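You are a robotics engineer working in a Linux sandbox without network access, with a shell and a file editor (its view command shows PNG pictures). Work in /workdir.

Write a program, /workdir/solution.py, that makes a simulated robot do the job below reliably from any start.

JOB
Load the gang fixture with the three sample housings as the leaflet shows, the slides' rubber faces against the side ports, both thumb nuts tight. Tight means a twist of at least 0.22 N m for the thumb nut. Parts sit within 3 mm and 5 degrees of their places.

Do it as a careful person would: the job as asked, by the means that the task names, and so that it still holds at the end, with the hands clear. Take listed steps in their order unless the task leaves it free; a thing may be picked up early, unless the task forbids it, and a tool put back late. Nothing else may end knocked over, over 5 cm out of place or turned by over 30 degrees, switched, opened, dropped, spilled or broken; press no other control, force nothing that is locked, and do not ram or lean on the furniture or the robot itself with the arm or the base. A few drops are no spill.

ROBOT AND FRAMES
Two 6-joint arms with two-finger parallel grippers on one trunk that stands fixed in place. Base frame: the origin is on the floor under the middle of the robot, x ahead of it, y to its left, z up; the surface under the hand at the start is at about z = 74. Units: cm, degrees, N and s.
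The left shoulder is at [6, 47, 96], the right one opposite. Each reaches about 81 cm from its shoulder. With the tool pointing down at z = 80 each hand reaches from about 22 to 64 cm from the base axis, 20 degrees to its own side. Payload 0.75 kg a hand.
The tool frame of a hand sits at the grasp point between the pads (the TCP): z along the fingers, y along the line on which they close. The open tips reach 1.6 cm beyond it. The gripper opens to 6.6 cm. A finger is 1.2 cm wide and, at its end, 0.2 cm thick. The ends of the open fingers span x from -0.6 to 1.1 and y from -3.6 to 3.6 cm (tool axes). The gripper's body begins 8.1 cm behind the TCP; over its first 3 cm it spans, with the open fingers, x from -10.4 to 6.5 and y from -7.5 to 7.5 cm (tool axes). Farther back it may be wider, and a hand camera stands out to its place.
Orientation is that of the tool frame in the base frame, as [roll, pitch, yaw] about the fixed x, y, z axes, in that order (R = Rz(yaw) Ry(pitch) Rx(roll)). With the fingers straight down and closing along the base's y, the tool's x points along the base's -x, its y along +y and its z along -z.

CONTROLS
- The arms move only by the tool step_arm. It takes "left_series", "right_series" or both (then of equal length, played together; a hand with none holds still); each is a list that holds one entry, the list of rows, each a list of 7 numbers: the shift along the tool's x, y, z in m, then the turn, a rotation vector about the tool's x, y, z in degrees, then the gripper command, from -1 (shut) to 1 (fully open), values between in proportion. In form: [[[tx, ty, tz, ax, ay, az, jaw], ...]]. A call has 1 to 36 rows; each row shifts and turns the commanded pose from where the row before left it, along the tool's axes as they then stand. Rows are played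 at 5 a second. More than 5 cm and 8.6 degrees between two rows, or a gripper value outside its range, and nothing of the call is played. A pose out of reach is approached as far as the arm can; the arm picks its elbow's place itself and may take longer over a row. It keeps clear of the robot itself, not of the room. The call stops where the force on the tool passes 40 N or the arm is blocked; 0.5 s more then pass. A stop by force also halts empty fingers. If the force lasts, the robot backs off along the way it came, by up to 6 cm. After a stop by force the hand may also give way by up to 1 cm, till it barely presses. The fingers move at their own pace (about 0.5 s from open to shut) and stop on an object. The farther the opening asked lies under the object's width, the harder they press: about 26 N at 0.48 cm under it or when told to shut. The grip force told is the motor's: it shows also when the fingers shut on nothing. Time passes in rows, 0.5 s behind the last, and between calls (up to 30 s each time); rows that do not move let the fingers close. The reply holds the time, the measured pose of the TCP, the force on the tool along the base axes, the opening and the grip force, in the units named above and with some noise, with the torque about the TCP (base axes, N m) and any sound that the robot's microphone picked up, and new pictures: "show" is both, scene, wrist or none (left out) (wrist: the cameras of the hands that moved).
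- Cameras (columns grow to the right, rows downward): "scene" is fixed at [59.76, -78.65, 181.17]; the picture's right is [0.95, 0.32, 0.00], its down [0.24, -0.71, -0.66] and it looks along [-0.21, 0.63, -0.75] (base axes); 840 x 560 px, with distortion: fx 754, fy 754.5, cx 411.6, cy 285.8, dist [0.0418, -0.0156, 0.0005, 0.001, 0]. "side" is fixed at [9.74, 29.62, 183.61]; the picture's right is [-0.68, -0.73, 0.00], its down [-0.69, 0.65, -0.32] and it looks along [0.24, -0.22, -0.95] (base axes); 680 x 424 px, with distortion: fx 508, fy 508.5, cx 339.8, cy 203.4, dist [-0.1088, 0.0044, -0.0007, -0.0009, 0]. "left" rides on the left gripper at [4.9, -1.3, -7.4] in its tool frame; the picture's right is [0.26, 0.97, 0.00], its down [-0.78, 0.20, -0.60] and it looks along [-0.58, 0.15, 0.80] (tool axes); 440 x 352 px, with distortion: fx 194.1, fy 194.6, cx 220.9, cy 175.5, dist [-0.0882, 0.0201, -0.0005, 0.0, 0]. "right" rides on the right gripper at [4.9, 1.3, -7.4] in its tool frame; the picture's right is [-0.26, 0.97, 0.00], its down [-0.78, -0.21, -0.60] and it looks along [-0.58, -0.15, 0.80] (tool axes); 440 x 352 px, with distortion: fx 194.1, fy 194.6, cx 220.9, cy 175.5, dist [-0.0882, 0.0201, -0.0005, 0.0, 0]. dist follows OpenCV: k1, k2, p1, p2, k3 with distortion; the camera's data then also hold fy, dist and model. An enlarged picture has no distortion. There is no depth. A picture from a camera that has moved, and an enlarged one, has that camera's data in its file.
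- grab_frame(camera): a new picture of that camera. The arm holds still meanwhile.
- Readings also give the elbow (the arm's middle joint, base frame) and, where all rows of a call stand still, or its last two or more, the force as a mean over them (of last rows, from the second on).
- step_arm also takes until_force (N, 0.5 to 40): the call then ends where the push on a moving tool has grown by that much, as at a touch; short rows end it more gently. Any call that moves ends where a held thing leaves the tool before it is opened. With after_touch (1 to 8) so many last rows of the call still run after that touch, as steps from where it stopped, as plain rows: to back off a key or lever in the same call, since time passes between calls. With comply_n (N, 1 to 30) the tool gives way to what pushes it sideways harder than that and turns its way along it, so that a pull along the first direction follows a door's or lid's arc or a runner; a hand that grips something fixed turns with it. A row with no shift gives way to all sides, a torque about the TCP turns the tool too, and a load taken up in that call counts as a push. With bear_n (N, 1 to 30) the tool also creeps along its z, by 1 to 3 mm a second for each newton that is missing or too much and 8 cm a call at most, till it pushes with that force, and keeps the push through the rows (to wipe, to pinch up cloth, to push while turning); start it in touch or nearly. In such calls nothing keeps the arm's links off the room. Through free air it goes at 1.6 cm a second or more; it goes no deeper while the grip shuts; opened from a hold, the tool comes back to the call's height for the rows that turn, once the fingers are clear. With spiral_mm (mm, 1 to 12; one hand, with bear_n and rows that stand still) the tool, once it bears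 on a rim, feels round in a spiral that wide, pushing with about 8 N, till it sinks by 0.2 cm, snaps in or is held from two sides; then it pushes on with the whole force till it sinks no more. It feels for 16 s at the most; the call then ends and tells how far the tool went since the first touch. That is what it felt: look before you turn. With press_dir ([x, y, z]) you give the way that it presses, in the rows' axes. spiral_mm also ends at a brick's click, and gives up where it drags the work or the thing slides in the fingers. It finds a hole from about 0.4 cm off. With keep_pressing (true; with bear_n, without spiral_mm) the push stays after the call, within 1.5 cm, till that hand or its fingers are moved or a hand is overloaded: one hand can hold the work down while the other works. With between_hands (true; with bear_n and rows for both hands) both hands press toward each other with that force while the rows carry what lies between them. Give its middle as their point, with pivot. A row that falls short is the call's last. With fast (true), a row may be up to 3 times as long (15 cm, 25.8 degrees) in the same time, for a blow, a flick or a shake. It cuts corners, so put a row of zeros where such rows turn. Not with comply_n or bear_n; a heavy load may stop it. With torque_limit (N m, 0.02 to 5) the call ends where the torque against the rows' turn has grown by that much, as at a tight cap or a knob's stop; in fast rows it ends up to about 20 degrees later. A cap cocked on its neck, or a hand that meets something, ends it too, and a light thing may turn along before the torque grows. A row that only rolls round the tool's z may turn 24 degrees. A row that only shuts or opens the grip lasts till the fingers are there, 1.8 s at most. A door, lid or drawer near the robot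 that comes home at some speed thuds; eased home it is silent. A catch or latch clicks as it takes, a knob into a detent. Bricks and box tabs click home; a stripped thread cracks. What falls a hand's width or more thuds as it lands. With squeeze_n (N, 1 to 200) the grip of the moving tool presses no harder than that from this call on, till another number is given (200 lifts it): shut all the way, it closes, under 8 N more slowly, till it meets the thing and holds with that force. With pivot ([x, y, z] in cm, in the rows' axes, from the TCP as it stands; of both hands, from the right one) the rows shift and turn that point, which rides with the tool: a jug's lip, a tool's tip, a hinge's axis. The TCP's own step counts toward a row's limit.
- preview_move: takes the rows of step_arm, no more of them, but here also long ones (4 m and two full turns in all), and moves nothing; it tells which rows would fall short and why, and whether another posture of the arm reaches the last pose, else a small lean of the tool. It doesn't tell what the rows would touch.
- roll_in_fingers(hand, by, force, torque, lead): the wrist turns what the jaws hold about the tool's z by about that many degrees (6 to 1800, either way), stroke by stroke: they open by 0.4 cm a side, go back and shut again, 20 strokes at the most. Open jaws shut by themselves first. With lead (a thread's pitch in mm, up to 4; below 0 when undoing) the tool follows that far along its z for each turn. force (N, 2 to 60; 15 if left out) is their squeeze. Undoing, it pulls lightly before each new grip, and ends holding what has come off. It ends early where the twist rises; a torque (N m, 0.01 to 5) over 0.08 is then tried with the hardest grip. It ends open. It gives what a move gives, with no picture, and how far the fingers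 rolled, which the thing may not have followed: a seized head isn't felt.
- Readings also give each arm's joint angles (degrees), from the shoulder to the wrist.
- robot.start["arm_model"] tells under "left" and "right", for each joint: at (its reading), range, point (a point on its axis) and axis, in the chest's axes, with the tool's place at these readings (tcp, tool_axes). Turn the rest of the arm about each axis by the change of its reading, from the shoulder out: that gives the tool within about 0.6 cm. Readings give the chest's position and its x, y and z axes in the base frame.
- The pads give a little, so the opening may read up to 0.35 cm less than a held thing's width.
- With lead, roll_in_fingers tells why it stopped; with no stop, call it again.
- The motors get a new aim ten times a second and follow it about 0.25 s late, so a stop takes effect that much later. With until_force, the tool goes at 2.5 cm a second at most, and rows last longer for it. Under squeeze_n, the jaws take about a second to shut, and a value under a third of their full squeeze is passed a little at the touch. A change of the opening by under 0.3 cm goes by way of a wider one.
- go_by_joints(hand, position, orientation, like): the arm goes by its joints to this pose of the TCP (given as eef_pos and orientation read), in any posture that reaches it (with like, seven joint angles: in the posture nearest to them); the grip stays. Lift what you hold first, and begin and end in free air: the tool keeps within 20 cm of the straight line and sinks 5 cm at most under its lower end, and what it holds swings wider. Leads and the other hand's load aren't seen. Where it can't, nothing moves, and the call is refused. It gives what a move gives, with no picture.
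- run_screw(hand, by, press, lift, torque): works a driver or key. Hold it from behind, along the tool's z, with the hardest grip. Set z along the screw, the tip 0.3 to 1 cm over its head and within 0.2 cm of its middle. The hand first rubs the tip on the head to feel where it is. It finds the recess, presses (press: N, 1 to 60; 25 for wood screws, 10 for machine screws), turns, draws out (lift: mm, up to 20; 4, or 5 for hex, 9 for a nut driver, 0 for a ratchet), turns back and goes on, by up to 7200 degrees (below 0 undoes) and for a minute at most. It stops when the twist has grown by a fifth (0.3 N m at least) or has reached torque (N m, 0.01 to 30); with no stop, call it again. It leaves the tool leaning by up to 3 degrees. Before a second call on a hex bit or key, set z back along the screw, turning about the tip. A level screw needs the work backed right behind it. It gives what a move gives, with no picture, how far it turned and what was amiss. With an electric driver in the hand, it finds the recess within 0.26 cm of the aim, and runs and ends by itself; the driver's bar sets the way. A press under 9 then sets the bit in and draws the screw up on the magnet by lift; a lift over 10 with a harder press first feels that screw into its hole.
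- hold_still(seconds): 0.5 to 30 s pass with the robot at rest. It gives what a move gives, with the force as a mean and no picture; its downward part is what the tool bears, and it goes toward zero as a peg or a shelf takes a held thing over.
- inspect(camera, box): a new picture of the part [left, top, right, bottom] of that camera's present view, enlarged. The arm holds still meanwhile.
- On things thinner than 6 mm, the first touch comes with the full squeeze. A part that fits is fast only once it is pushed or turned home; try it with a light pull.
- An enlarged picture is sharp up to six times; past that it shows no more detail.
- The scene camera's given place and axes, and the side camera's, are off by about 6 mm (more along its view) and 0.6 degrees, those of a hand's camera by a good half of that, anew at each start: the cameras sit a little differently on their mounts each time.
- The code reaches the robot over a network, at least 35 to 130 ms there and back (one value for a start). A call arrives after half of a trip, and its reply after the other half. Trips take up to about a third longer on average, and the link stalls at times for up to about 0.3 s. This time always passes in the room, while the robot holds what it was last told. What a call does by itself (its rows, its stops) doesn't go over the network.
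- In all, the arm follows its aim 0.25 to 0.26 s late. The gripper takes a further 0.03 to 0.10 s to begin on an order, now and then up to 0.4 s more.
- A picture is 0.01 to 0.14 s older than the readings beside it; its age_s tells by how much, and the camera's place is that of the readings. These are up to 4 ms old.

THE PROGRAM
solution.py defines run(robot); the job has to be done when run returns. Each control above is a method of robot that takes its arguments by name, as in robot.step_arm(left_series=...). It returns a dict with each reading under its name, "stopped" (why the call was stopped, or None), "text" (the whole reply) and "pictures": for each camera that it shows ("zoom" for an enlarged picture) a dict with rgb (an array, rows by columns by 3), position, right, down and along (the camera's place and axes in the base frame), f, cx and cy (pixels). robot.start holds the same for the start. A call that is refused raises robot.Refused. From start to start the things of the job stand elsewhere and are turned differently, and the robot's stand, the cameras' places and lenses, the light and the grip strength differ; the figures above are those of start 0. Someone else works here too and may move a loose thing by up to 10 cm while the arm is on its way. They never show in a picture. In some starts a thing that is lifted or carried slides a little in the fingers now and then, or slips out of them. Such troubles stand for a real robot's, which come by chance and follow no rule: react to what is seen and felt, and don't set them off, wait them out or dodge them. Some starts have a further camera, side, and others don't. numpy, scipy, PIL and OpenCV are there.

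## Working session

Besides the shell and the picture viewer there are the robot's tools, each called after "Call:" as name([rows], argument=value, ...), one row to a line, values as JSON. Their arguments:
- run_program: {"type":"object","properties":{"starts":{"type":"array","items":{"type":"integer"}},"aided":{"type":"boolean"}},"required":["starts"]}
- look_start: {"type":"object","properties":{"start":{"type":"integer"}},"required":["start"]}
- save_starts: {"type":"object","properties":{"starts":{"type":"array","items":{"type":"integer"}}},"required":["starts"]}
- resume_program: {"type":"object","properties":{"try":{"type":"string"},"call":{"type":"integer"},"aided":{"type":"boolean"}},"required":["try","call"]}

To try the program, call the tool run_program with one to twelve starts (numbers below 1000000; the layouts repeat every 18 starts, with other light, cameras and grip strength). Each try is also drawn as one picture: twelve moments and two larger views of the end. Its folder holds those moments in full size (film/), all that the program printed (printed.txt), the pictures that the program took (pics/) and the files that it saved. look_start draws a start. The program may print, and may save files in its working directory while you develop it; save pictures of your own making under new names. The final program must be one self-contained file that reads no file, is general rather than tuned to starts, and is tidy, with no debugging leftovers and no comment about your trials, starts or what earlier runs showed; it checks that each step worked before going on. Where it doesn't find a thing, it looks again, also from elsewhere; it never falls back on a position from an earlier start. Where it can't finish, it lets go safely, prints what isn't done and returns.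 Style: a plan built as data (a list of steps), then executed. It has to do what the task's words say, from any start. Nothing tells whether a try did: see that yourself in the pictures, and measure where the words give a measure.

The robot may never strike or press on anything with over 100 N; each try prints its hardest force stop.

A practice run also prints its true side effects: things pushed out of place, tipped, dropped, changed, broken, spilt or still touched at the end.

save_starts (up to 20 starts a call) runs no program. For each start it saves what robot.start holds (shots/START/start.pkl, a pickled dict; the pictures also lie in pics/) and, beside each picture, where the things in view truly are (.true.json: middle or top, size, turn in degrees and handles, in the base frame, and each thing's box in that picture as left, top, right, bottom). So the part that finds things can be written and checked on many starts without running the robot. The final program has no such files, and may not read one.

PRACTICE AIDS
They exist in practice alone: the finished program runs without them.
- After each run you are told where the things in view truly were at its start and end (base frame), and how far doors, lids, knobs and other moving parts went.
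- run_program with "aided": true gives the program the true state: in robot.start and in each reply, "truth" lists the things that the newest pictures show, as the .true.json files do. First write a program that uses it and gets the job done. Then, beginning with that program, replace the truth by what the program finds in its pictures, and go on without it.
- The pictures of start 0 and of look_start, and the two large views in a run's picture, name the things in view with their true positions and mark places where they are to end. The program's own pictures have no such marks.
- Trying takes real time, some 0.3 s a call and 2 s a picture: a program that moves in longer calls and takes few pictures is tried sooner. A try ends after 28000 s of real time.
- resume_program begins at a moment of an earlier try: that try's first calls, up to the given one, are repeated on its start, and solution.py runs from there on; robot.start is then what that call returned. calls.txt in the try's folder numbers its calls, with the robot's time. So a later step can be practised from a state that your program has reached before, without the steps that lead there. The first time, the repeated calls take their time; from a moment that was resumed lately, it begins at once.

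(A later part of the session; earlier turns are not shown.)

```bash
cd /workdir && cmp solution.py final_b.py && echo same && wc -l src/*.py && ls
```

```text
same
   126 src/a_geom.py
   342 src/b_fit.py
   288 src/c_models.py
   154 src/d_find.py
   234 src/e_arm.py
    81 src/f_hand.py
    95 src/g_plan.py
   266 src/h_bench.py
   159 src/i_moves.py
   404 src/j_skills.py
   247 src/k_job.py
  2396 total
build.sh
dev.py
e1.py
e10.py
e11.py
e2.py
e3.py
e4.py
e5.py
e6.py
e7.py
e8.py
e9.py
ed.py
final.py
final_a.py
final_b.py
finger.py
fixmodel.py
housing.py
housing2.py
housing3.py
hv.py
ins.py
lg.sh
mont.py
parts.py
pics
pv.py
resume.sh
runs
shots
show.py
solution.py
src
src_ctx11
src_ctx12
src_ctx13
src_ctx14
src_ctx15
src_ctx16
src_ctx6
src_ctx7
src_ctx9
start0
t1.py
t10.py
t11.py
t12.py
t13.py
t14.py
t15.py
t16.py
t17.py
t18.py
t19.py
t2.py
t20.py
t21.py
t22.py
t23.py
t24.py
t25.py
t26.py
t27.py
t28.py
t3.py
t30.py
t31.py
t32.py
t33.py
t34.py
t35.py
t36.py
t37.py
t38.py
t39.py
t4.py
t40.py
t41.py
t42.py
t43.py
t44.py
t45.py
t46.py
t47.py
t48.py
t49.py
t5.py
t50.py
t51.py
t52.py
t53.py
t54.py
t55.py
t56.py
t57.py
t58.py
t59.py
t6.py
t60.py
t61.py
t62.py
t63.py
t64.py
t65.py
t66.py
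t67.py
t68.py
t69.py
t7.py
t70.py
t71.py
t72.py
t73.py
t74.py
t75.py
t76.py
t77.py
t78.py
t79.py
t8.py
t80.py
t81.py
t82.py
t83.py
t84.py
t85.py
t86.py
t9.py
tab.py
tmp
tr.sh
vis.py
x1.py
x10.py
x11.py
x12.py
x13.py
x14.py
x15.py
x16.py
x17.py
x18.py
x2.py
x3.py
x4.py
x5.py
x6.py
x7.py
x8.py
x9.py
xlib.py
xlog.py
```

```bash
cd /workdir && cat src/k_job.py
```

```text
# ---------------------------------------------------------------- the job

ORDER = [HOUSING, SLIDE, SLEEVE, NIPPLE, BAR, NUT]


class Loader(Handler):
    """Does the steps of the job. A step that meets with trouble can be begun again."""

    def __init__(self, robot):
        super().__init__(robot)
        self.robot, self.seats, self.due = robot, fixture_seats(), []

    def loads(self):
        return [hand.load for hand in self.hands if hand.load]

    def easiest(self, things, stops):
        """The easiest carry of one of these things to one of these stops; None if there is none."""
        terrains = [self.terrain([thing]) for thing in things]
        carries = [Carry(hand, thing, stops, terrain) for thing, terrain in zip(things, terrains) for hand in self.hands]
        return min((carry for carry in carries if np.isfinite(carry.cost)), key=lambda carry: carry.cost, default=None)

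    def plan_carry(self, things, goals):
        """The first carry on the easiest way of one of these things to one of the goals."""
        kind, seat = things[0].kind, goals[0].seat
        carry = self.easiest(things, goals)
        if carry and carry.cost < 9 + goals[0].onward:
            return carry
        spare = [Stop(other.T, other) for other in self.seats.values()
                 if seat and not kind.small and other.kind is kind and other is not seat and not other.thing]
        for group in [things] + [[thing] for thing in things if len(things) > 1]:
            terrain = self.terrain(group if len(group) == 1 else ())
            carry = self.easiest(group, rate_stops(self.hands, kind, goals, spare + table_stops(kind, group, terrain), terrain))
            if carry:
                return carry
        return self.makeshift(things[0])

    def makeshift(self, thing):
        """A carry that at least gets a thing out of the hand and onto the table; None if it is not in a hand."""
        terrain = self.terrain([thing])
        for rest in slanted_rests(thing) if thing.held is not None else ():
            carry = self.easiest([thing], [Stop(T, makeshift=True) for T in free_places(thing.kind, rest, terrain, 150)])
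            if carry:
                return carry
        return None

    def move(self, carry):
        log("   carry", carry.hand.side, carry.thing.kind.name, carry.thing.T[:3, 3], "to", carry.stop.seat and carry.stop.seat.name, carry.target[:3, 3], "sweep", carry.stop.sweep, "tilt", round(angle_between(carry.grip.T[:3, 2], -UP)), "yaw", round(heading(carry.grip.T[:3, 1])), "w", carry.grip.width, "cost", float(carry.cost), "t", carry.hand.reply["t"])
        if carry.thing.held is None:
            self.pick(carry)
        self.put(carry)

    def terrain_at_turn(self, thing):
        """What will stand in the way when it is a thing's turn to be loaded."""
        before = ORDER[:ORDER.index(thing.kind)]
        loaded = sum((seat.kind.shape.bulk.at(seat.T) for seat in self.seats.values() if seat.kind in before), self.room())
        return Terrain(self.bulk([thing] + [other for other in self.things if other.kind in before]) + loaded)

    def set_out(self, thing):
        """Put a thing on the table where it is easy to take to a seat; says whether there is a way to."""
        goals = [Stop(seat.T, seat) for seat in self.seats.values() if seat.kind is thing.kind]
        places = table_stops(thing.kind, [thing], self.terrain([thing]))
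        rated = rate_stops(self.hands, thing.kind, goals, places, self.terrain_at_turn(thing))
        carry = self.easiest([thing], rated[len(goals):]) or self.makeshift(thing)
        if carry:
            self.move(carry)
        return bool(carry)

    def rake(self, thing):
        """Push a thing that no hand can grip to where one can; says whether there is a way to."""
        goals = rake_stops(self.hands, thing, self.terrain([thing]), self.terrain_at_turn(thing)) if thing.kind.size < 12 else []
        for goal in goals:
            goal.onward += self.random.uniform(0, 2 * thing.mishaps)
        slides = [slide for slide in self.all(SLIDE) if slide is not thing and slide.T[2, 2] > 0.9]
        slides = [slide for slide in slides if not slide.seat] or slides
        for _ in range(4):
            carry = self.plan_carry(slides, goals) if goals and slides else None
            if carry is None:
                return False
            slides, thing.missing, thing.mishaps = [carry.thing], carry.stop.sweep is not None, thing.mishaps + 1
            self.move(carry)
            if thing.missing:
                thing.T, thing.mishaps = shifted(thing.T, carry.stop.sweep), 0
                self.recover()
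                return True
        return False

    def fetch(self, *kinds):
        """Set out, within easy reach, those things that the loaded fixture would be in the way of."""
        things = self.loads() + [thing for kind in kinds for thing in self.all(kind) if thing.held is None]
        for thing in things * 5:
            if thing in things:
                later = self.terrain_at_turn(thing)
                cost = min(stop_costs(hand, thing.kind, thing.kind.grips, [Stop(thing.T)], later).min() for hand in self.hands)
                if thing.held is None and cost < (2.2 if thing.kind is BAR else 5) or self.set_out(thing):
                    things.remove(thing)
                else:
                    self.rake(thing)

    def stand_up(self, slide):
        """Stand a fallen slide on the table, and see where its rubber is."""
        for _ in range(4):
            if slide.held is None and abs(slide.T[2, 2]) > 0.9:
                return self.look_for_rubber(slide)
            carry = self.plan_carry([slide], [Stop(T) for T in free_places(SLIDE, pose(), self.terrain([slide]), 400)])
            if carry is None:
                break
            self.move(carry)
        raise Trouble("no way to stand a slide up")

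    def fill(self, seat):
        """Bring a thing to a seat, or, if none can be gripped, at least within reach."""
        things = self.loads() or [thing for thing in self.all(seat.kind) if not (thing.seat and thing.seat.thing is thing)]
        if things[0].kind is not seat.kind:
            return self.set_out(things[0])
        for thing in things:
            if thing.kind is SLIDE and thing.surety < Thing.SURE:
                self.stand_up(thing)
        for _ in range(5):
            carry = self.plan_carry(things, [Stop(seat.T, seat)])
            if carry is None:
                if any(self.rake(thing) for thing in things if thing.held is None):
                    return
                if self.loads():
                    raise Trouble(f"no way to put the {seat.kind.name} down")
                raise min(things, key=lambda thing: thing.T[2, 2]).lost("cannot be gripped where it seems to be")
            things = [carry.thing]
            self.move(carry)
            if seat.thing:
                return

    def load(self, name):
        """Fill the seat of that name, after any earlier one that has been emptied."""
        if self.seats[name] not in self.due:
            self.due.append(self.seats[name])
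        for _ in range(6):
            empty = [seat for seat in self.due if not seat.thing]
            if not empty:
                return
            self.fill(empty[0])
        raise Trouble(f"the {name} is not in its seat")

    def tighten(self, name):
        """Turn a nut till, in a slow stroke from a new grip, it takes the full torque at once; see that it is down."""
        self.load(name)
        nut = self.seats[name].thing
        hand, angle = nut.wrench.hand, Wrench.SLOW
        hand.opening = hand.OPEN
        self.hover(hand, nut.wrench.tool, 4.0)
        for _ in range(20):
            turned = self.turn_nut(nut, angle)
            if turned < 30 and angle == Wrench.SLOW:
                break
            angle = 2 * Wrench.SPAN if turned > angle - 10 else Wrench.SLOW
        else:
            raise nut.lost("does not get tight")
        self.leave_nut(nut)
        descent = self.nut_descent(nut)
        log("      descent", descent)
        if descent is not None and descent < 0.3:
            nut.wrench.turns = 0.0
        if nut.wrench.turns < 4:
            raise Trouble(f"the {name} binds")
        print(f"The {name} takes {Wrench.TORQUE} N m after {nut.wrench.turns:.1f} turns.")

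    def calibrate_hand(self, number):
        self.calibrate(self.hands[number])

    def park(self):
        for hand in self.hands:
            self.travel_alone(hand, hand.rest)

    def back_off(self, hand):
        """Let go of what is not the hand's load, and rise clear of all things."""
        hand.relax()
        if hand.load and not hand.holds():
            hand.load.T = hand.tool @ hand.load.held
            print(hand.load.lost("has left the fingers"))
            hand.load = None
        if not hand.load and hand.opening == 0:
            hand.set_opening(min(hand.width + PLAY, hand.OPEN))
        gap = self.terrain([hand.load]).gaps(hand.tool, hand.outline(), 1)[0]
        if gap < 1:
            self.rise(hand, hand.tool, min(max(-gap, 1.5), 10))

    def recover(self):
        for hand in self.hands:
            self.back_off(hand)
        for thing in self.things:
            if thing.missing:
                for load in self.loads():
                    self.set_out(load)
                seats = [seat for seat in self.due if seat.kind is thing.kind and not seat.thing]
                self.search(thing, seats)
                for seat in seats:
                    off = thing.T[:3, 3] - seat.T[:3, 3]
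                    if norm(off[:2]) < 1 and off[2] > -1.4:
                        thing.seat, seat.thing = seat, (thing if thing.wrench and off[2] < 0 else None)

    def do(self, step, *arguments):
        """Do a step of the plan, and say whether it worked in the end. A fit or a plan that cannot be computed is trouble too."""
        troubles = 0
        while troubles < 11:
            try:
                if troubles:
                    self.recover()
                step(self, *arguments)
                return True
            except (Trouble, self.robot.Refused, ValueError, cv2.error) as trouble:
                print(f"{step.__name__}: {trouble}")
                troubles += getattr(trouble, "weight", 1)
        return False

    def give_up(self):
        """Put down what the hands hold, and take them out of the way."""
        for thing in self.loads():
            carry = self.makeshift(thing)
            if carry:
                self.hover(carry.hand, carry.target @ inverse(thing.held), 4.0)
                self.set_down(carry.hand, carry.target)
        self.park()


PLAN = [
    (Loader.calibrate_hand, 0), (Loader.calibrate_hand, 1), (Loader.survey,),
    (Loader.fetch, BAR), (Loader.fetch, SLEEVE, NIPPLE), (Loader.fetch, NUT),
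    *[(Loader.load, f"{place} housing") for place in ("right", "middle", "left")],
    *[(Loader.load, f"{place} slide") for place in ("middle", "left", "right")],
    *[(Loader.load, f"{place} sleeve") for place in ("left", "middle", "right")],
    *[(Loader.load, f"{place} nipple") for place in ("left", "middle", "right")],
    (Loader.load, "bar"), (Loader.load, "right nut"), (Loader.load, "left nut"),
    *[(Loader.tighten, f"{place} nut") for place in ("left", "right", "left", "right")],
    (Loader.park,),
]


def run(robot):
    loader = Loader(robot)
    for number, step in enumerate(PLAN):
        if not loader.do(*step):
            for thing in loader.things:
                thing.missing = False
            loader.do(Loader.give_up)
            print("Not done:", "; ".join(" ".join([step.__name__, *map(str, what)]) for step, *what in PLAN[number:]))
            return
    print("The fixture is loaded and both nuts are tight.")
```

```bash
cd /workdir && cat src/j_skills.py
```

```text
# ---------------------------------------------------------------- picking up and putting down

# How far off a thing may lie, as a twist: first as a rule, then after a mishap.
ON_TABLE = [(0.3, 0.3, 0.12, 0.25, 0.25, 2), (0.8, 0.8, 0.2, 0.5, 0.5, 6)]
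IN_FINGERS = [(0.15, 0.08, 0.15, 0.3, 0.4, 0.8), (0.5, 0.15, 0.5, 1.2, 1.0, 1.6)]
JUST_PUT = [(0.2, 0.2, 0.15, 0.7, 0.7, 1.5), (0.5, 0.3, 0.5, 4, 7, 2)]
PERCHED = [(0.2, 0.2, 0.2, 1.0, 1.0, 1.5), (0.45, 0.45, 0.5, 4, 4, 2)]
IN_SLOT = [(0.2, 0.2, 0.2, 0.5, 0.6, 1), (0.3, 0.3, 1.5, 0.8, 1.5, 1)]
ON_STUD = [(0.15, 0.15, 0.4, 0.8, 0.8, 1)]
ON_FIXTURE = [(0.15, 0.15, 0.1, 0.2, 0.2, 0.25), (0.4, 0.4, 0.25, 0.25, 0.25, 0.3)]


def above(hand, T, height, spare=0.5):
    """A tool pose above T, drawn in toward the shoulder where the joints haven't so many degrees to spare."""
    inward, shifts = unit((apply(hand.base(), hand.shoulder) - T[:3, 3]) * (X + Y)), np.arange(0, 6, 0.3)
    poses = shifted(T, height * UP + np.outer(shifts, inward))
    left = hand.joints(poses)[1]
    return poses[(10 * np.minimum(left, 0.5) + np.minimum(left, spare) - 3 * shifts).argmax()]


def displacement(kind, A, B):
    """How far, in cm and degrees, a thing in pose B lies from pose A."""
    turns = [norm(turn_of(R.T @ B[:3, :3])) for R in (A @ kind.symmetries)[:, :3, :3]]
    angle = angle_between(A[:3, 2], B[:3, 2]) if len(turns) > 2 else min(turns)
    return norm(apply(A, kind.shape.middle) - apply(B, kind.shape.middle)), angle


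class Wrench:
    """A hand as it stands to turn one nut: with its fingertips clear of the bar, and its wrist turned back."""

    LEVEL, SPAN, SLOW, TORQUE = STUD_TOP + 0.58, 165, 110, 0.3

    def __init__(self, hand, tool):
        self.hand, self.turns = hand, 0.0
        self.tool = tool @ pose(R=rot_z(-self.SPAN - hand.joints(tool)[0][5]))

    def stroke(self, end):
        """Turn the wrist to this reading, or till the torque rises; gives the angle that it has turned."""
        hand, begin = self.hand, self.hand.q[5]
        try:
            hand.roll(end, 36, torque_limit=self.TORQUE)
        except Trouble as trouble:
            if "torque" not in str(trouble):
                raise
        finally:
            self.turns += (hand.q[5] - begin) / 360
        log("      stroke", hand.q[5] - begin, self.turns, hand.tool[:3, 3], hand.reply[hand.side + "_ft_torque"][2], hand.width, hand.reply["stopped"] and "STOP")
        return hand.q[5] - begin


class Handler(Bench):
    """Picks things up and puts them down, by sight."""

    def close_up(self, hand, points):
        """A new picture, enlarged on these points."""
        view = hand.snap((points[:, None] + box_corners(*[(-0.5, 0.5)] * 3)).reshape(-1, 3))
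        view.focus = (points.min(0) + points.max(0)) / 2
        if hand.load:
            hand.load.T = hand.tool @ hand.load.held
        return view

    def right_way_round(self, thing, view, expected):
        """The pose expected of a small thing or, if the pictures so far speak against that, the one turned end over end."""
        shape = thing.kind.shape
        radii = np.linalg.norm(shape.corners[:, :2], axis=1)
        poses = expected, expected @ end_over(2 * shape.corners[radii > 0.97 * radii.max(), 2].mean())
        this, other = (fit_shape([view], shape, T, [0.3, 0.3, 0.3, 3, 3, 3], tries=100).share for T in poses)
        log("      ends", thing.surety, this, other)
        evidence = thing.surety + (this - other) * (max(this, other) > 0.5)
        thing.surety = abs(evidence)
        return poses[int(evidence < 0)]

    def locate(self, thing, view, spreads, expected, shape=None):
        """The fit of a thing in a picture, near to the pose expected; None if there is no good one."""
        centre, axes, hunt, sure = view.focus, np.eye(6), hunt_shape, 0.73
        self.expose([view], [thing])
        if thing.kind.small and thing.surety < Thing.SURE:
            expected = self.right_way_round(thing, view, expected)
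        if thing.held is not None:
            tool = view.hand.tool
            centre, axes = apply(tool, thing.grip.pad), np.kron(np.eye(2), tool[:3, :3])
            hunt, sure = partial(swing_shape, turns=np.outer(SWINGS, tool[:3, 1])), sure + (thing.kind is SLIDE)
        elif spreads is PERCHED:
            hunt = swing_shape
        near, *far = [axes * np.square(deviations) @ axes.T for deviations in spreads]
        task = [view], shape or thing.kind.shape, expected
        fit = fit_shape(*task, near, centre, tries=100).tempered(view)
        log("      look", view.number, thing.kind.name, 0, twist_between(expected, fit.T, centre), fit.share, int(fit.count), float(fit.surprise()))
        if far and (fit.share < sure or fit.surprise() > 10):
            other = hunt(*task, *far, centre).tempered(view)
            log("      look", view.number, thing.kind.name, 1, twist_between(expected, other.T, centre), other.share, int(other.count), float(other.surprise()))
            if other.merit > fit.merit + (max(0.08 * fit.count, 14) if fit.surprise() < 10 else -0.04 * fit.count):
                fit = other
        view.fitted = thing.kind.name, expected, fit.T, view.blockers
        if len(thing.kind.symmetries) > 2:
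            fit.T = fit.T @ pose(R=rot_z(-heading((inverse(expected) @ fit.T)[:, 0])))
        if fit.share > max(0.45, thing.kind.small * (0.62 - 0.05 * thing.blurs)) and fit.count > 20:
            return fit
        thing.blurs += 1
        return None

    def confirm(self, hand, thing):
        """See exactly where a thing lies."""
        spreads = PERCHED if thing.kind.small and thing.middle[2] > 4.5 else ON_TABLE
        view = self.close_up(hand, thing.corners)
        seen = self.locate(thing, view, spreads, thing.T)
        if not seen:
            raise thing.lost("is not where it was")
        if thing.kind is BAR and thing.blurs < 3 and not holes_shown(seen.T, view):
            thing.blurs += 1
            raise thing.lost("has been shifted")
        turned, thing.T = seen.T[:3, 2] @ thing.T[:3, 2] < 0, seen.T
        if turned:
            raise Trouble(f"a {thing.kind.name} lies the other way round")

    def hover(self, hand, T, height):
        """Go to above a pose and clear of all around it, with the elbow well bent: the camera's place is known best so."""
        terrain, points = self.terrain([hand.load]), hand.outline()
        ways = np.array([np.linspace(above(hand, T, lift, 11), above(hand, T, lift - 1), 8) for lift in height + np.arange(9)])
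        clear = terrain.gaps(ways, points, 1)[0].min(1) > 0
        if not clear[0]: log("      hover higher", clear.argmax(), clear.any())
        self.travel(hand, hand.joints(ways[clear.argmax(), 0])[0])

    def rise(self, hand, T, clear):
        """Go straight up from T till clear, and some way on."""
        hand.glide(shifted(T, clear * UP), np.zeros(3), 1.2)
        hand.glide(above(hand, T, clear + 2.5, 9), np.zeros(3), 2.0)

    def line_up(self, hand, T, marks, tolerance):
        """Bring these points of the tool to where they lie in pose T. Sticky joints follow best on the way down."""
        tip = marks.mean(0)
        miss = hand.miss(T, tip)
        if norm(miss[:2]) > 0.5 and miss[2] < -2.4:
            hand.glide(above(hand, T, -miss[2] - 0.9), tip, 1.5)
        for _ in range(5):
            hand.glide(above(hand, T, 1.0), tip, 1.2)
            hand.sink(T, tip)
            misses = hand.miss(T, marks)
            log("      line up", misses.ravel())
            if np.linalg.norm(misses[:, :2], axis=1).max() < tolerance and abs(misses[:, 2].mean()) < 0.2 + tolerance / 2:
                break

    def pick(self, carry):
        """Grip a thing and lift it."""
        hand, thing, grip = carry.hand, carry.thing, carry.grip
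        thing.T, hand.opening = carry.pick @ inverse(grip.T), grip.width + PLAY
        self.hover(hand, carry.pick, max(4.5, thing.corners[:, 2].max() + 3 - carry.pick[2, 3]))
        self.confirm(hand, thing)
        tool, aside, thing.mishaps = thing.T @ grip.T, grip.standoff * thing.T[:3, 2], thing.mishaps + 1
        self.line_up(hand, shifted(tool, aside), grip.pad[None], 0.22)
        if grip.standoff:
            hand.glide(tool, grip.pad, 0.3, free=False)
        hand.set_opening(0.0)
        log("      width", hand.width, grip.width, hand.miss(tool, grip.pad))
        if abs(hand.width - grip.width + 0.1) > 0.4:
            hand.set_opening(grip.width + PLAY)
            raise thing.lost("was missed")
        clear = Stop(thing.T, thing.seat).rise
        if thing.seat:
            thing.seat.thing = thing.seat = None
        hand.load, thing.grip, thing.mishaps = thing, grip.settled, 0
        thing.held = shifted(inverse(thing.grip.T), hand.miss(tool, grip.pad) @ hand.tool[:3, :3] * [1, 0, 1])
        self.rise(hand, tool, clear)

    def check_hold(self, hand, leeway=1.0):
        """See how the thing lies in the fingers. Unless that is about as planned, the way on has to be planned anew."""
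        thing = hand.load
        thing.T = hand.tool @ thing.held
        if not hand.holds():
            raise Trouble(f"the fingers have shut on the {thing.kind.name}")
        view = self.close_up(hand, thing.corners)
        seen = self.locate(thing, view, IN_FINGERS, thing.T)
        if seen:
            thing.T, thing.held = seen.T, inverse(hand.tool) @ seen.T
            off, angle = displacement(thing.kind, inverse(thing.grip.T), thing.held)
            if off > 0.55 * leeway or angle > 5 * leeway:
                thing.grip, thing.mishaps = thing.grip.changed(inverse(thing.held), angle > 12), thing.mishaps + 1
                raise Trouble(f"the {thing.kind.name} has slid in the fingers")
        elif not thing.grip.loose:
            thing.grip = thing.grip.changed(thing.grip.T, True)
            raise Trouble(f"the {thing.kind.name} is not seen in the fingers")

    def look_at_seat(self, hand, seat, error):
        """A picture of a seat, and how the hand's reckoning displaces things there: as given, unless it shows that."""
        size = 3.0 if seat.under or seat.kind is NUT else 9.0
        around = box_corners((-size, size), (-size, size), (0, size))
        view = self.close_up(hand, (apply(seat.T, seat.marks)[:, None] + around).reshape(-1, 3))
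        seen = self.locate(self.things[0], view, ON_FIXTURE, pose())
        error = seen.T if seen and seen.count > 45 else error
        if seat.under:
            base = seat.under.thing
            seen = self.locate(base, view, ON_FIXTURE[:1], error @ base.T, PORT_RIM if base.kind is HOUSING else None)
            error = seen.T @ inverse(base.T) if seen and seen.count > 45 else error
        return view, error

    def lower(self, hand, seat, tool, tip):
        """Lower the hand toward this pose, a little at a time, as far as it goes; gives the height that is left."""
        height, step, unloaded = -hand.miss(tool, tip)[2], 0.9, hand.upthrust
        while height > 0.1 and step < 1.8:
            level, last = seat.way(tool, height), height
            if norm(hand.miss(level, tip)) > 0.17 and step < 1 and not (seat.lean and height < 3.2):
                hand.glide(level, tip, 0.6, free=False)
                log("      trim", hand.miss(tool, tip))
            hand.glide(seat.way(tool, max(height, 0.5) - step), tip, 0.6, free=height > 5.5)
            height = -hand.miss(tool, tip)[2]
            log("      insert", step, hand.miss(tool, tip), hand.reply[hand.side + "_contact_force"])
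            step = 0.9 if height < last - 0.2 else step + 0.4
            if hand.upthrust > unloaded + 4.5 and (step > 1 or height < seat.entered):
                break
        return height

    def rub(self, hand, seat, tool, tip, radii, aim):
        """Go round in circles with a light push, till the thing has sunk to the height aimed at; gives its height."""
        for offset in np.vstack([radius * circle(6) for radius in radii]):
            height = -hand.miss(tool, tip)[2]
            log("      rub", offset, hand.miss(tool, tip), hand.reply[hand.side + "_contact_force"])
            if height <= aim:
                break
            hand.glide(shifted(tool, offset + (height - 0.4) * UP), tip, 0.3, free=False)
        return self.lower(hand, seat, tool, tip)

    def insert(self, hand, seat, target):
        """Lower the thing in the hand into its seat at this pose; gives the height at which it stuck, if any.

        A slide that sticks at its last and narrowest slot is lifted a little and tried with other turns.
        """
        thing = hand.load
        tool, marks = target @ inverse(thing.held), apply(thing.held, seat.marks)
        tip = marks.mean(0)
        self.line_up(hand, seat.way(tool, seat.entry + 0.35), marks, 0.1 + 0.05 * (len(marks) > 1))
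        height = self.lower(hand, seat, tool, tip)
        for lean, yaw in ((0.7, 1.7), (1.4, -1.7), (2.1, 3.4), (2.8, -3.4)):
            if seat.lean and seat.entered < height < 3.2:
                log("      peck", lean, yaw)
                turned = twisted(tool, np.r_[0, 0, 0, 0, -lean, yaw], apply(target, seat.entry * UP))
                hand.glide(seat.way(turned, 3.3), tip, 0.6, free=False)
                height = self.lower(hand, seat, turned, tip)
        if seat.kind is BAR and height > seat.entered:
            height = self.rub(hand, seat, tool, tip, (0.3, 0.55, 0.8, 0.8), seat.entered)
        if seat.kind is SLEEVE and height > 0.4:
            height = self.rub(hand, seat, tool, tip, (0.12, 0.25, 0.35), 0.3)
        if height <= seat.entered:
            return None
        hand.relax()
        self.rise(hand, tool, seat.entry + 0.7)
        return height

    def let_go(self, hand):
        thing = hand.load
        hand.relax()
        hand.set_opening(thing.grip.width + PLAY)
        thing.T, thing.held, thing.mishaps, hand.load = hand.tool @ thing.held, None, 0, None
        self.rise(hand, hand.tool, max(2.0, thing.corners[:, 2].max() + 0.5 - hand.tool[2, 3]))

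    def set_down(self, hand, target):
        """Put the thing in the hand on the table. The place counts as blocked unless it gets there."""
        thing = hand.load
        tool, foot = target @ inverse(thing.held), thing.held[:3, 3]
        self.things.append(Thing(BLOCKED, pose(apply(target, thing.kind.shape.middle) * (X + Y))))
        self.line_up(hand, shifted(tool, 0.5 * UP), foot[None], 0.5)
        for depth in (0.15, 0.45, 0.8):
            hand.glide(shifted(tool, -depth * UP), foot, 0.4, free=False)
            log("      set down", hand.miss(tool, foot))
            if hand.miss(tool, foot)[2] > -0.15:
                break
        if hand.miss(tool, foot)[2] < -0.6:
            raise Trouble(f"the {thing.kind.name} has met something")
        self.things.pop()
        self.let_go(hand)
        thing.T = target

    def sweep(self, hand, stop):
        """Lower the slide in the hand, past all that stands near, to just over the table, and draw it along."""
        tool, foot = stop.T @ inverse(hand.load.held), hand.load.held[:3, 3]
        if self.insert(hand, Seat("rake", None, stop.T[:3, 3], stop.rise - 0.7), stop.T):
            raise Trouble("the slide has met something")
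        hand.sink(tool, foot)
        for share in (0.3, 0.65, 1):
            hand.glide(shifted(tool, share * stop.sweep), foot, 0.35)
            log("      sweep", hand.miss(shifted(tool, share * stop.sweep), foot))
        hand.glide(shifted(tool, stop.sweep - 0.6 * unit(stop.sweep)), foot, 0.35)
        self.rise(hand, hand.tool, 3.5)

    def check_seated(self, hand, thing, seat, target, error):
        """See whether a thing that was let go of sits in its seat; in doubt, with a second look."""
        hand.set_opening(hand.OPEN)
        for look in range(2):
            if look:
                self.hover(hand, hand.tool, 3.0)
            thing.T, thing.seat = target, seat
            view, error = self.look_at_seat(hand, seat, error)
            if thing.kind is SLIDE:
                view = self.close_up(hand, apply(target, box_corners((-1, 1), (-2.5, 2.5), (7, 13.5))))
            spreads = PERCHED if thing.kind.small else IN_SLOT if thing.kind is SLIDE else JUST_PUT
            seen = self.locate(thing, view, spreads, error @ target)
            if seen:
                thing.T = inverse(error) @ seen.T
                off, angle = displacement(thing.kind, target, thing.T)
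                log("      put off", off, angle)
                if off < 0.3 + 0.05 * seat.entry and angle < min(5, 45 / thing.kind.size):
                    thing.T, thing.surety, seat.thing = seat.T, Thing.SURE, thing
                    return
        if not seen:
            raise thing.lost("is not where it was put")

    def peek(self, hand, tool):
        """How far a hand must stand back from over a seat to see it past the small thing that it holds."""
        back, ray = -unit(tool[:3, 0] * (X + Y)), tool[:3, :3] @ (hand.load.held - hand.mount)[:3, 3]
        return back * max(0, 3.0 + 3.5 * (ray @ back) / ray[2]) * hand.load.kind.small

    def put(self, carry):
        """Bring the thing in the hand to its stop."""
        hand, thing, stop, seat = carry.hand, carry.thing, carry.stop, carry.stop.seat
        nudge = np.zeros(3)
        for attempt in range(7):
            tool = carry.target @ inverse(thing.held)
            back = self.peek(hand, tool) * bool(seat)
            self.hover(hand, shifted(tool, back), stop.rise + 2.8)
            self.check_hold(hand, 1 + thing.mishaps * (seat is None and stop.sweep is None))
            if stop.sweep is not None:
                return self.sweep(hand, stop)
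            if seat is None:
                self.set_down(hand, carry.target)
                if stop.makeshift:
                    raise thing.lost("had to be let go of aslant")
                return self.confirm(hand, thing)
            error = self.look_at_seat(hand, seat, pose())[1]
            target = shifted(error @ carry.target, nudge)
            height = self.insert(hand, seat, target)
            if height:
                nudge = seat.next_nudge(nudge, height, attempt)
            elif seat.kind is not NUT:
                if seat.kind is SLIDE:
                    self.check_hold(hand, 2.5)
                self.let_go(hand)
                return self.check_seated(hand, thing, seat, carry.target, error)
            elif self.start_thread(hand, seat, target):
                return self.run_down(thing)
        thing.grip.cost += 4
        thing.grip = thing.grip.changed(thing.grip.T, True)
        raise Trouble(f"the {seat.name} does not go in")

    def start_thread(self, hand, seat, target):
        """Press the nut in the hand on its stud and turn it; says whether it has stayed down on the thread."""
        nut, tool, begin = hand.load, target @ inverse(hand.load.held), hand.aim[5]
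        nut.wrench = Wrench(hand, pose(target[:3, 3] * (X + Y) + Wrench.LEVEL * UP, tool[:3, :3]) @ pose(-nut.grip.pad))
        for press in (0.6, 1.1, 1.6):
            hand.relax(press)
            nut.wrench.turns = 0.0
            nut.wrench.stroke(Wrench.SPAN)
            miss = hand.miss(tool, nut.held[:3, 3])
            log("      thread", press, miss, hand.upthrust)
            aside = norm(miss[:2]) > 0.42
            if miss[2] > -0.2 and not aside:
                hand.relax()
                nut.T, nut.held, hand.load, nut.seat, seat.thing = seat.T, None, None, seat, nut
                return True
            hand.roll(begin - 10, 16)
            if aside:
                break
        hand.relax()
        self.rise(hand, tool, 1.0)
        return False

    def run_down(self, nut):
        """Turn a nut most of the way down its stud."""
        while nut.wrench.turns < 4.4:
            if self.turn_nut(nut, 2 * Wrench.SPAN) < 2 * Wrench.SPAN - 10:
                raise Trouble(f"the {nut.seat.name} binds")
        self.leave_nut(nut)

    def turn_nut(self, nut, angle):
        """Grip a nut anew and turn it by up to this angle, at first with a light push; gives how far it went."""
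        wrench, hand = nut.wrench, nut.wrench.hand
        hand.set_opening(hand.OPEN)
        hand.roll(-Wrench.SPAN, 16)
        for change in (0, -0.3, -0.3, 0.9):
            wrench.tool = shifted(wrench.tool, change * UP)
            tool = shifted(wrench.tool, -0.035 * min(wrench.turns, 7) * UP)
            for _ in range(4):
                miss = hand.miss(tool, nut.grip.pad)
                if norm(miss[:2]) < 0.22 and abs(miss[2]) < 0.24:
                    break
                self.line_up(hand, tool, nut.grip.pad[None], 0.22)
            hand.set_opening(0.0)
            if abs(hand.width - nut.grip.width) < 0.4:
                hand.relax(0.5 * (wrench.turns < 2))
                return wrench.stroke(angle - Wrench.SPAN)
            log("      nut width", hand.width, miss)
            hand.set_opening(hand.OPEN)
        raise nut.lost("is not on its stud")

    def leave_nut(self, nut):
        hand = nut.wrench.hand
        hand.set_opening(hand.OPEN)
        self.rise(hand, hand.tool, 2.0)

    def nut_descent(self, nut):
        """How far down its stud a picture shows a nut to be; None if it does not show that."""
        view, error = self.look_at_seat(nut.wrench.hand, nut.seat, pose())
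        seen = self.locate(nut, view, ON_STUD, error @ shifted(nut.seat.T, -0.4 * UP))
        return seen and (nut.seat.T - inverse(error) @ seen.T)[2, 3]
```

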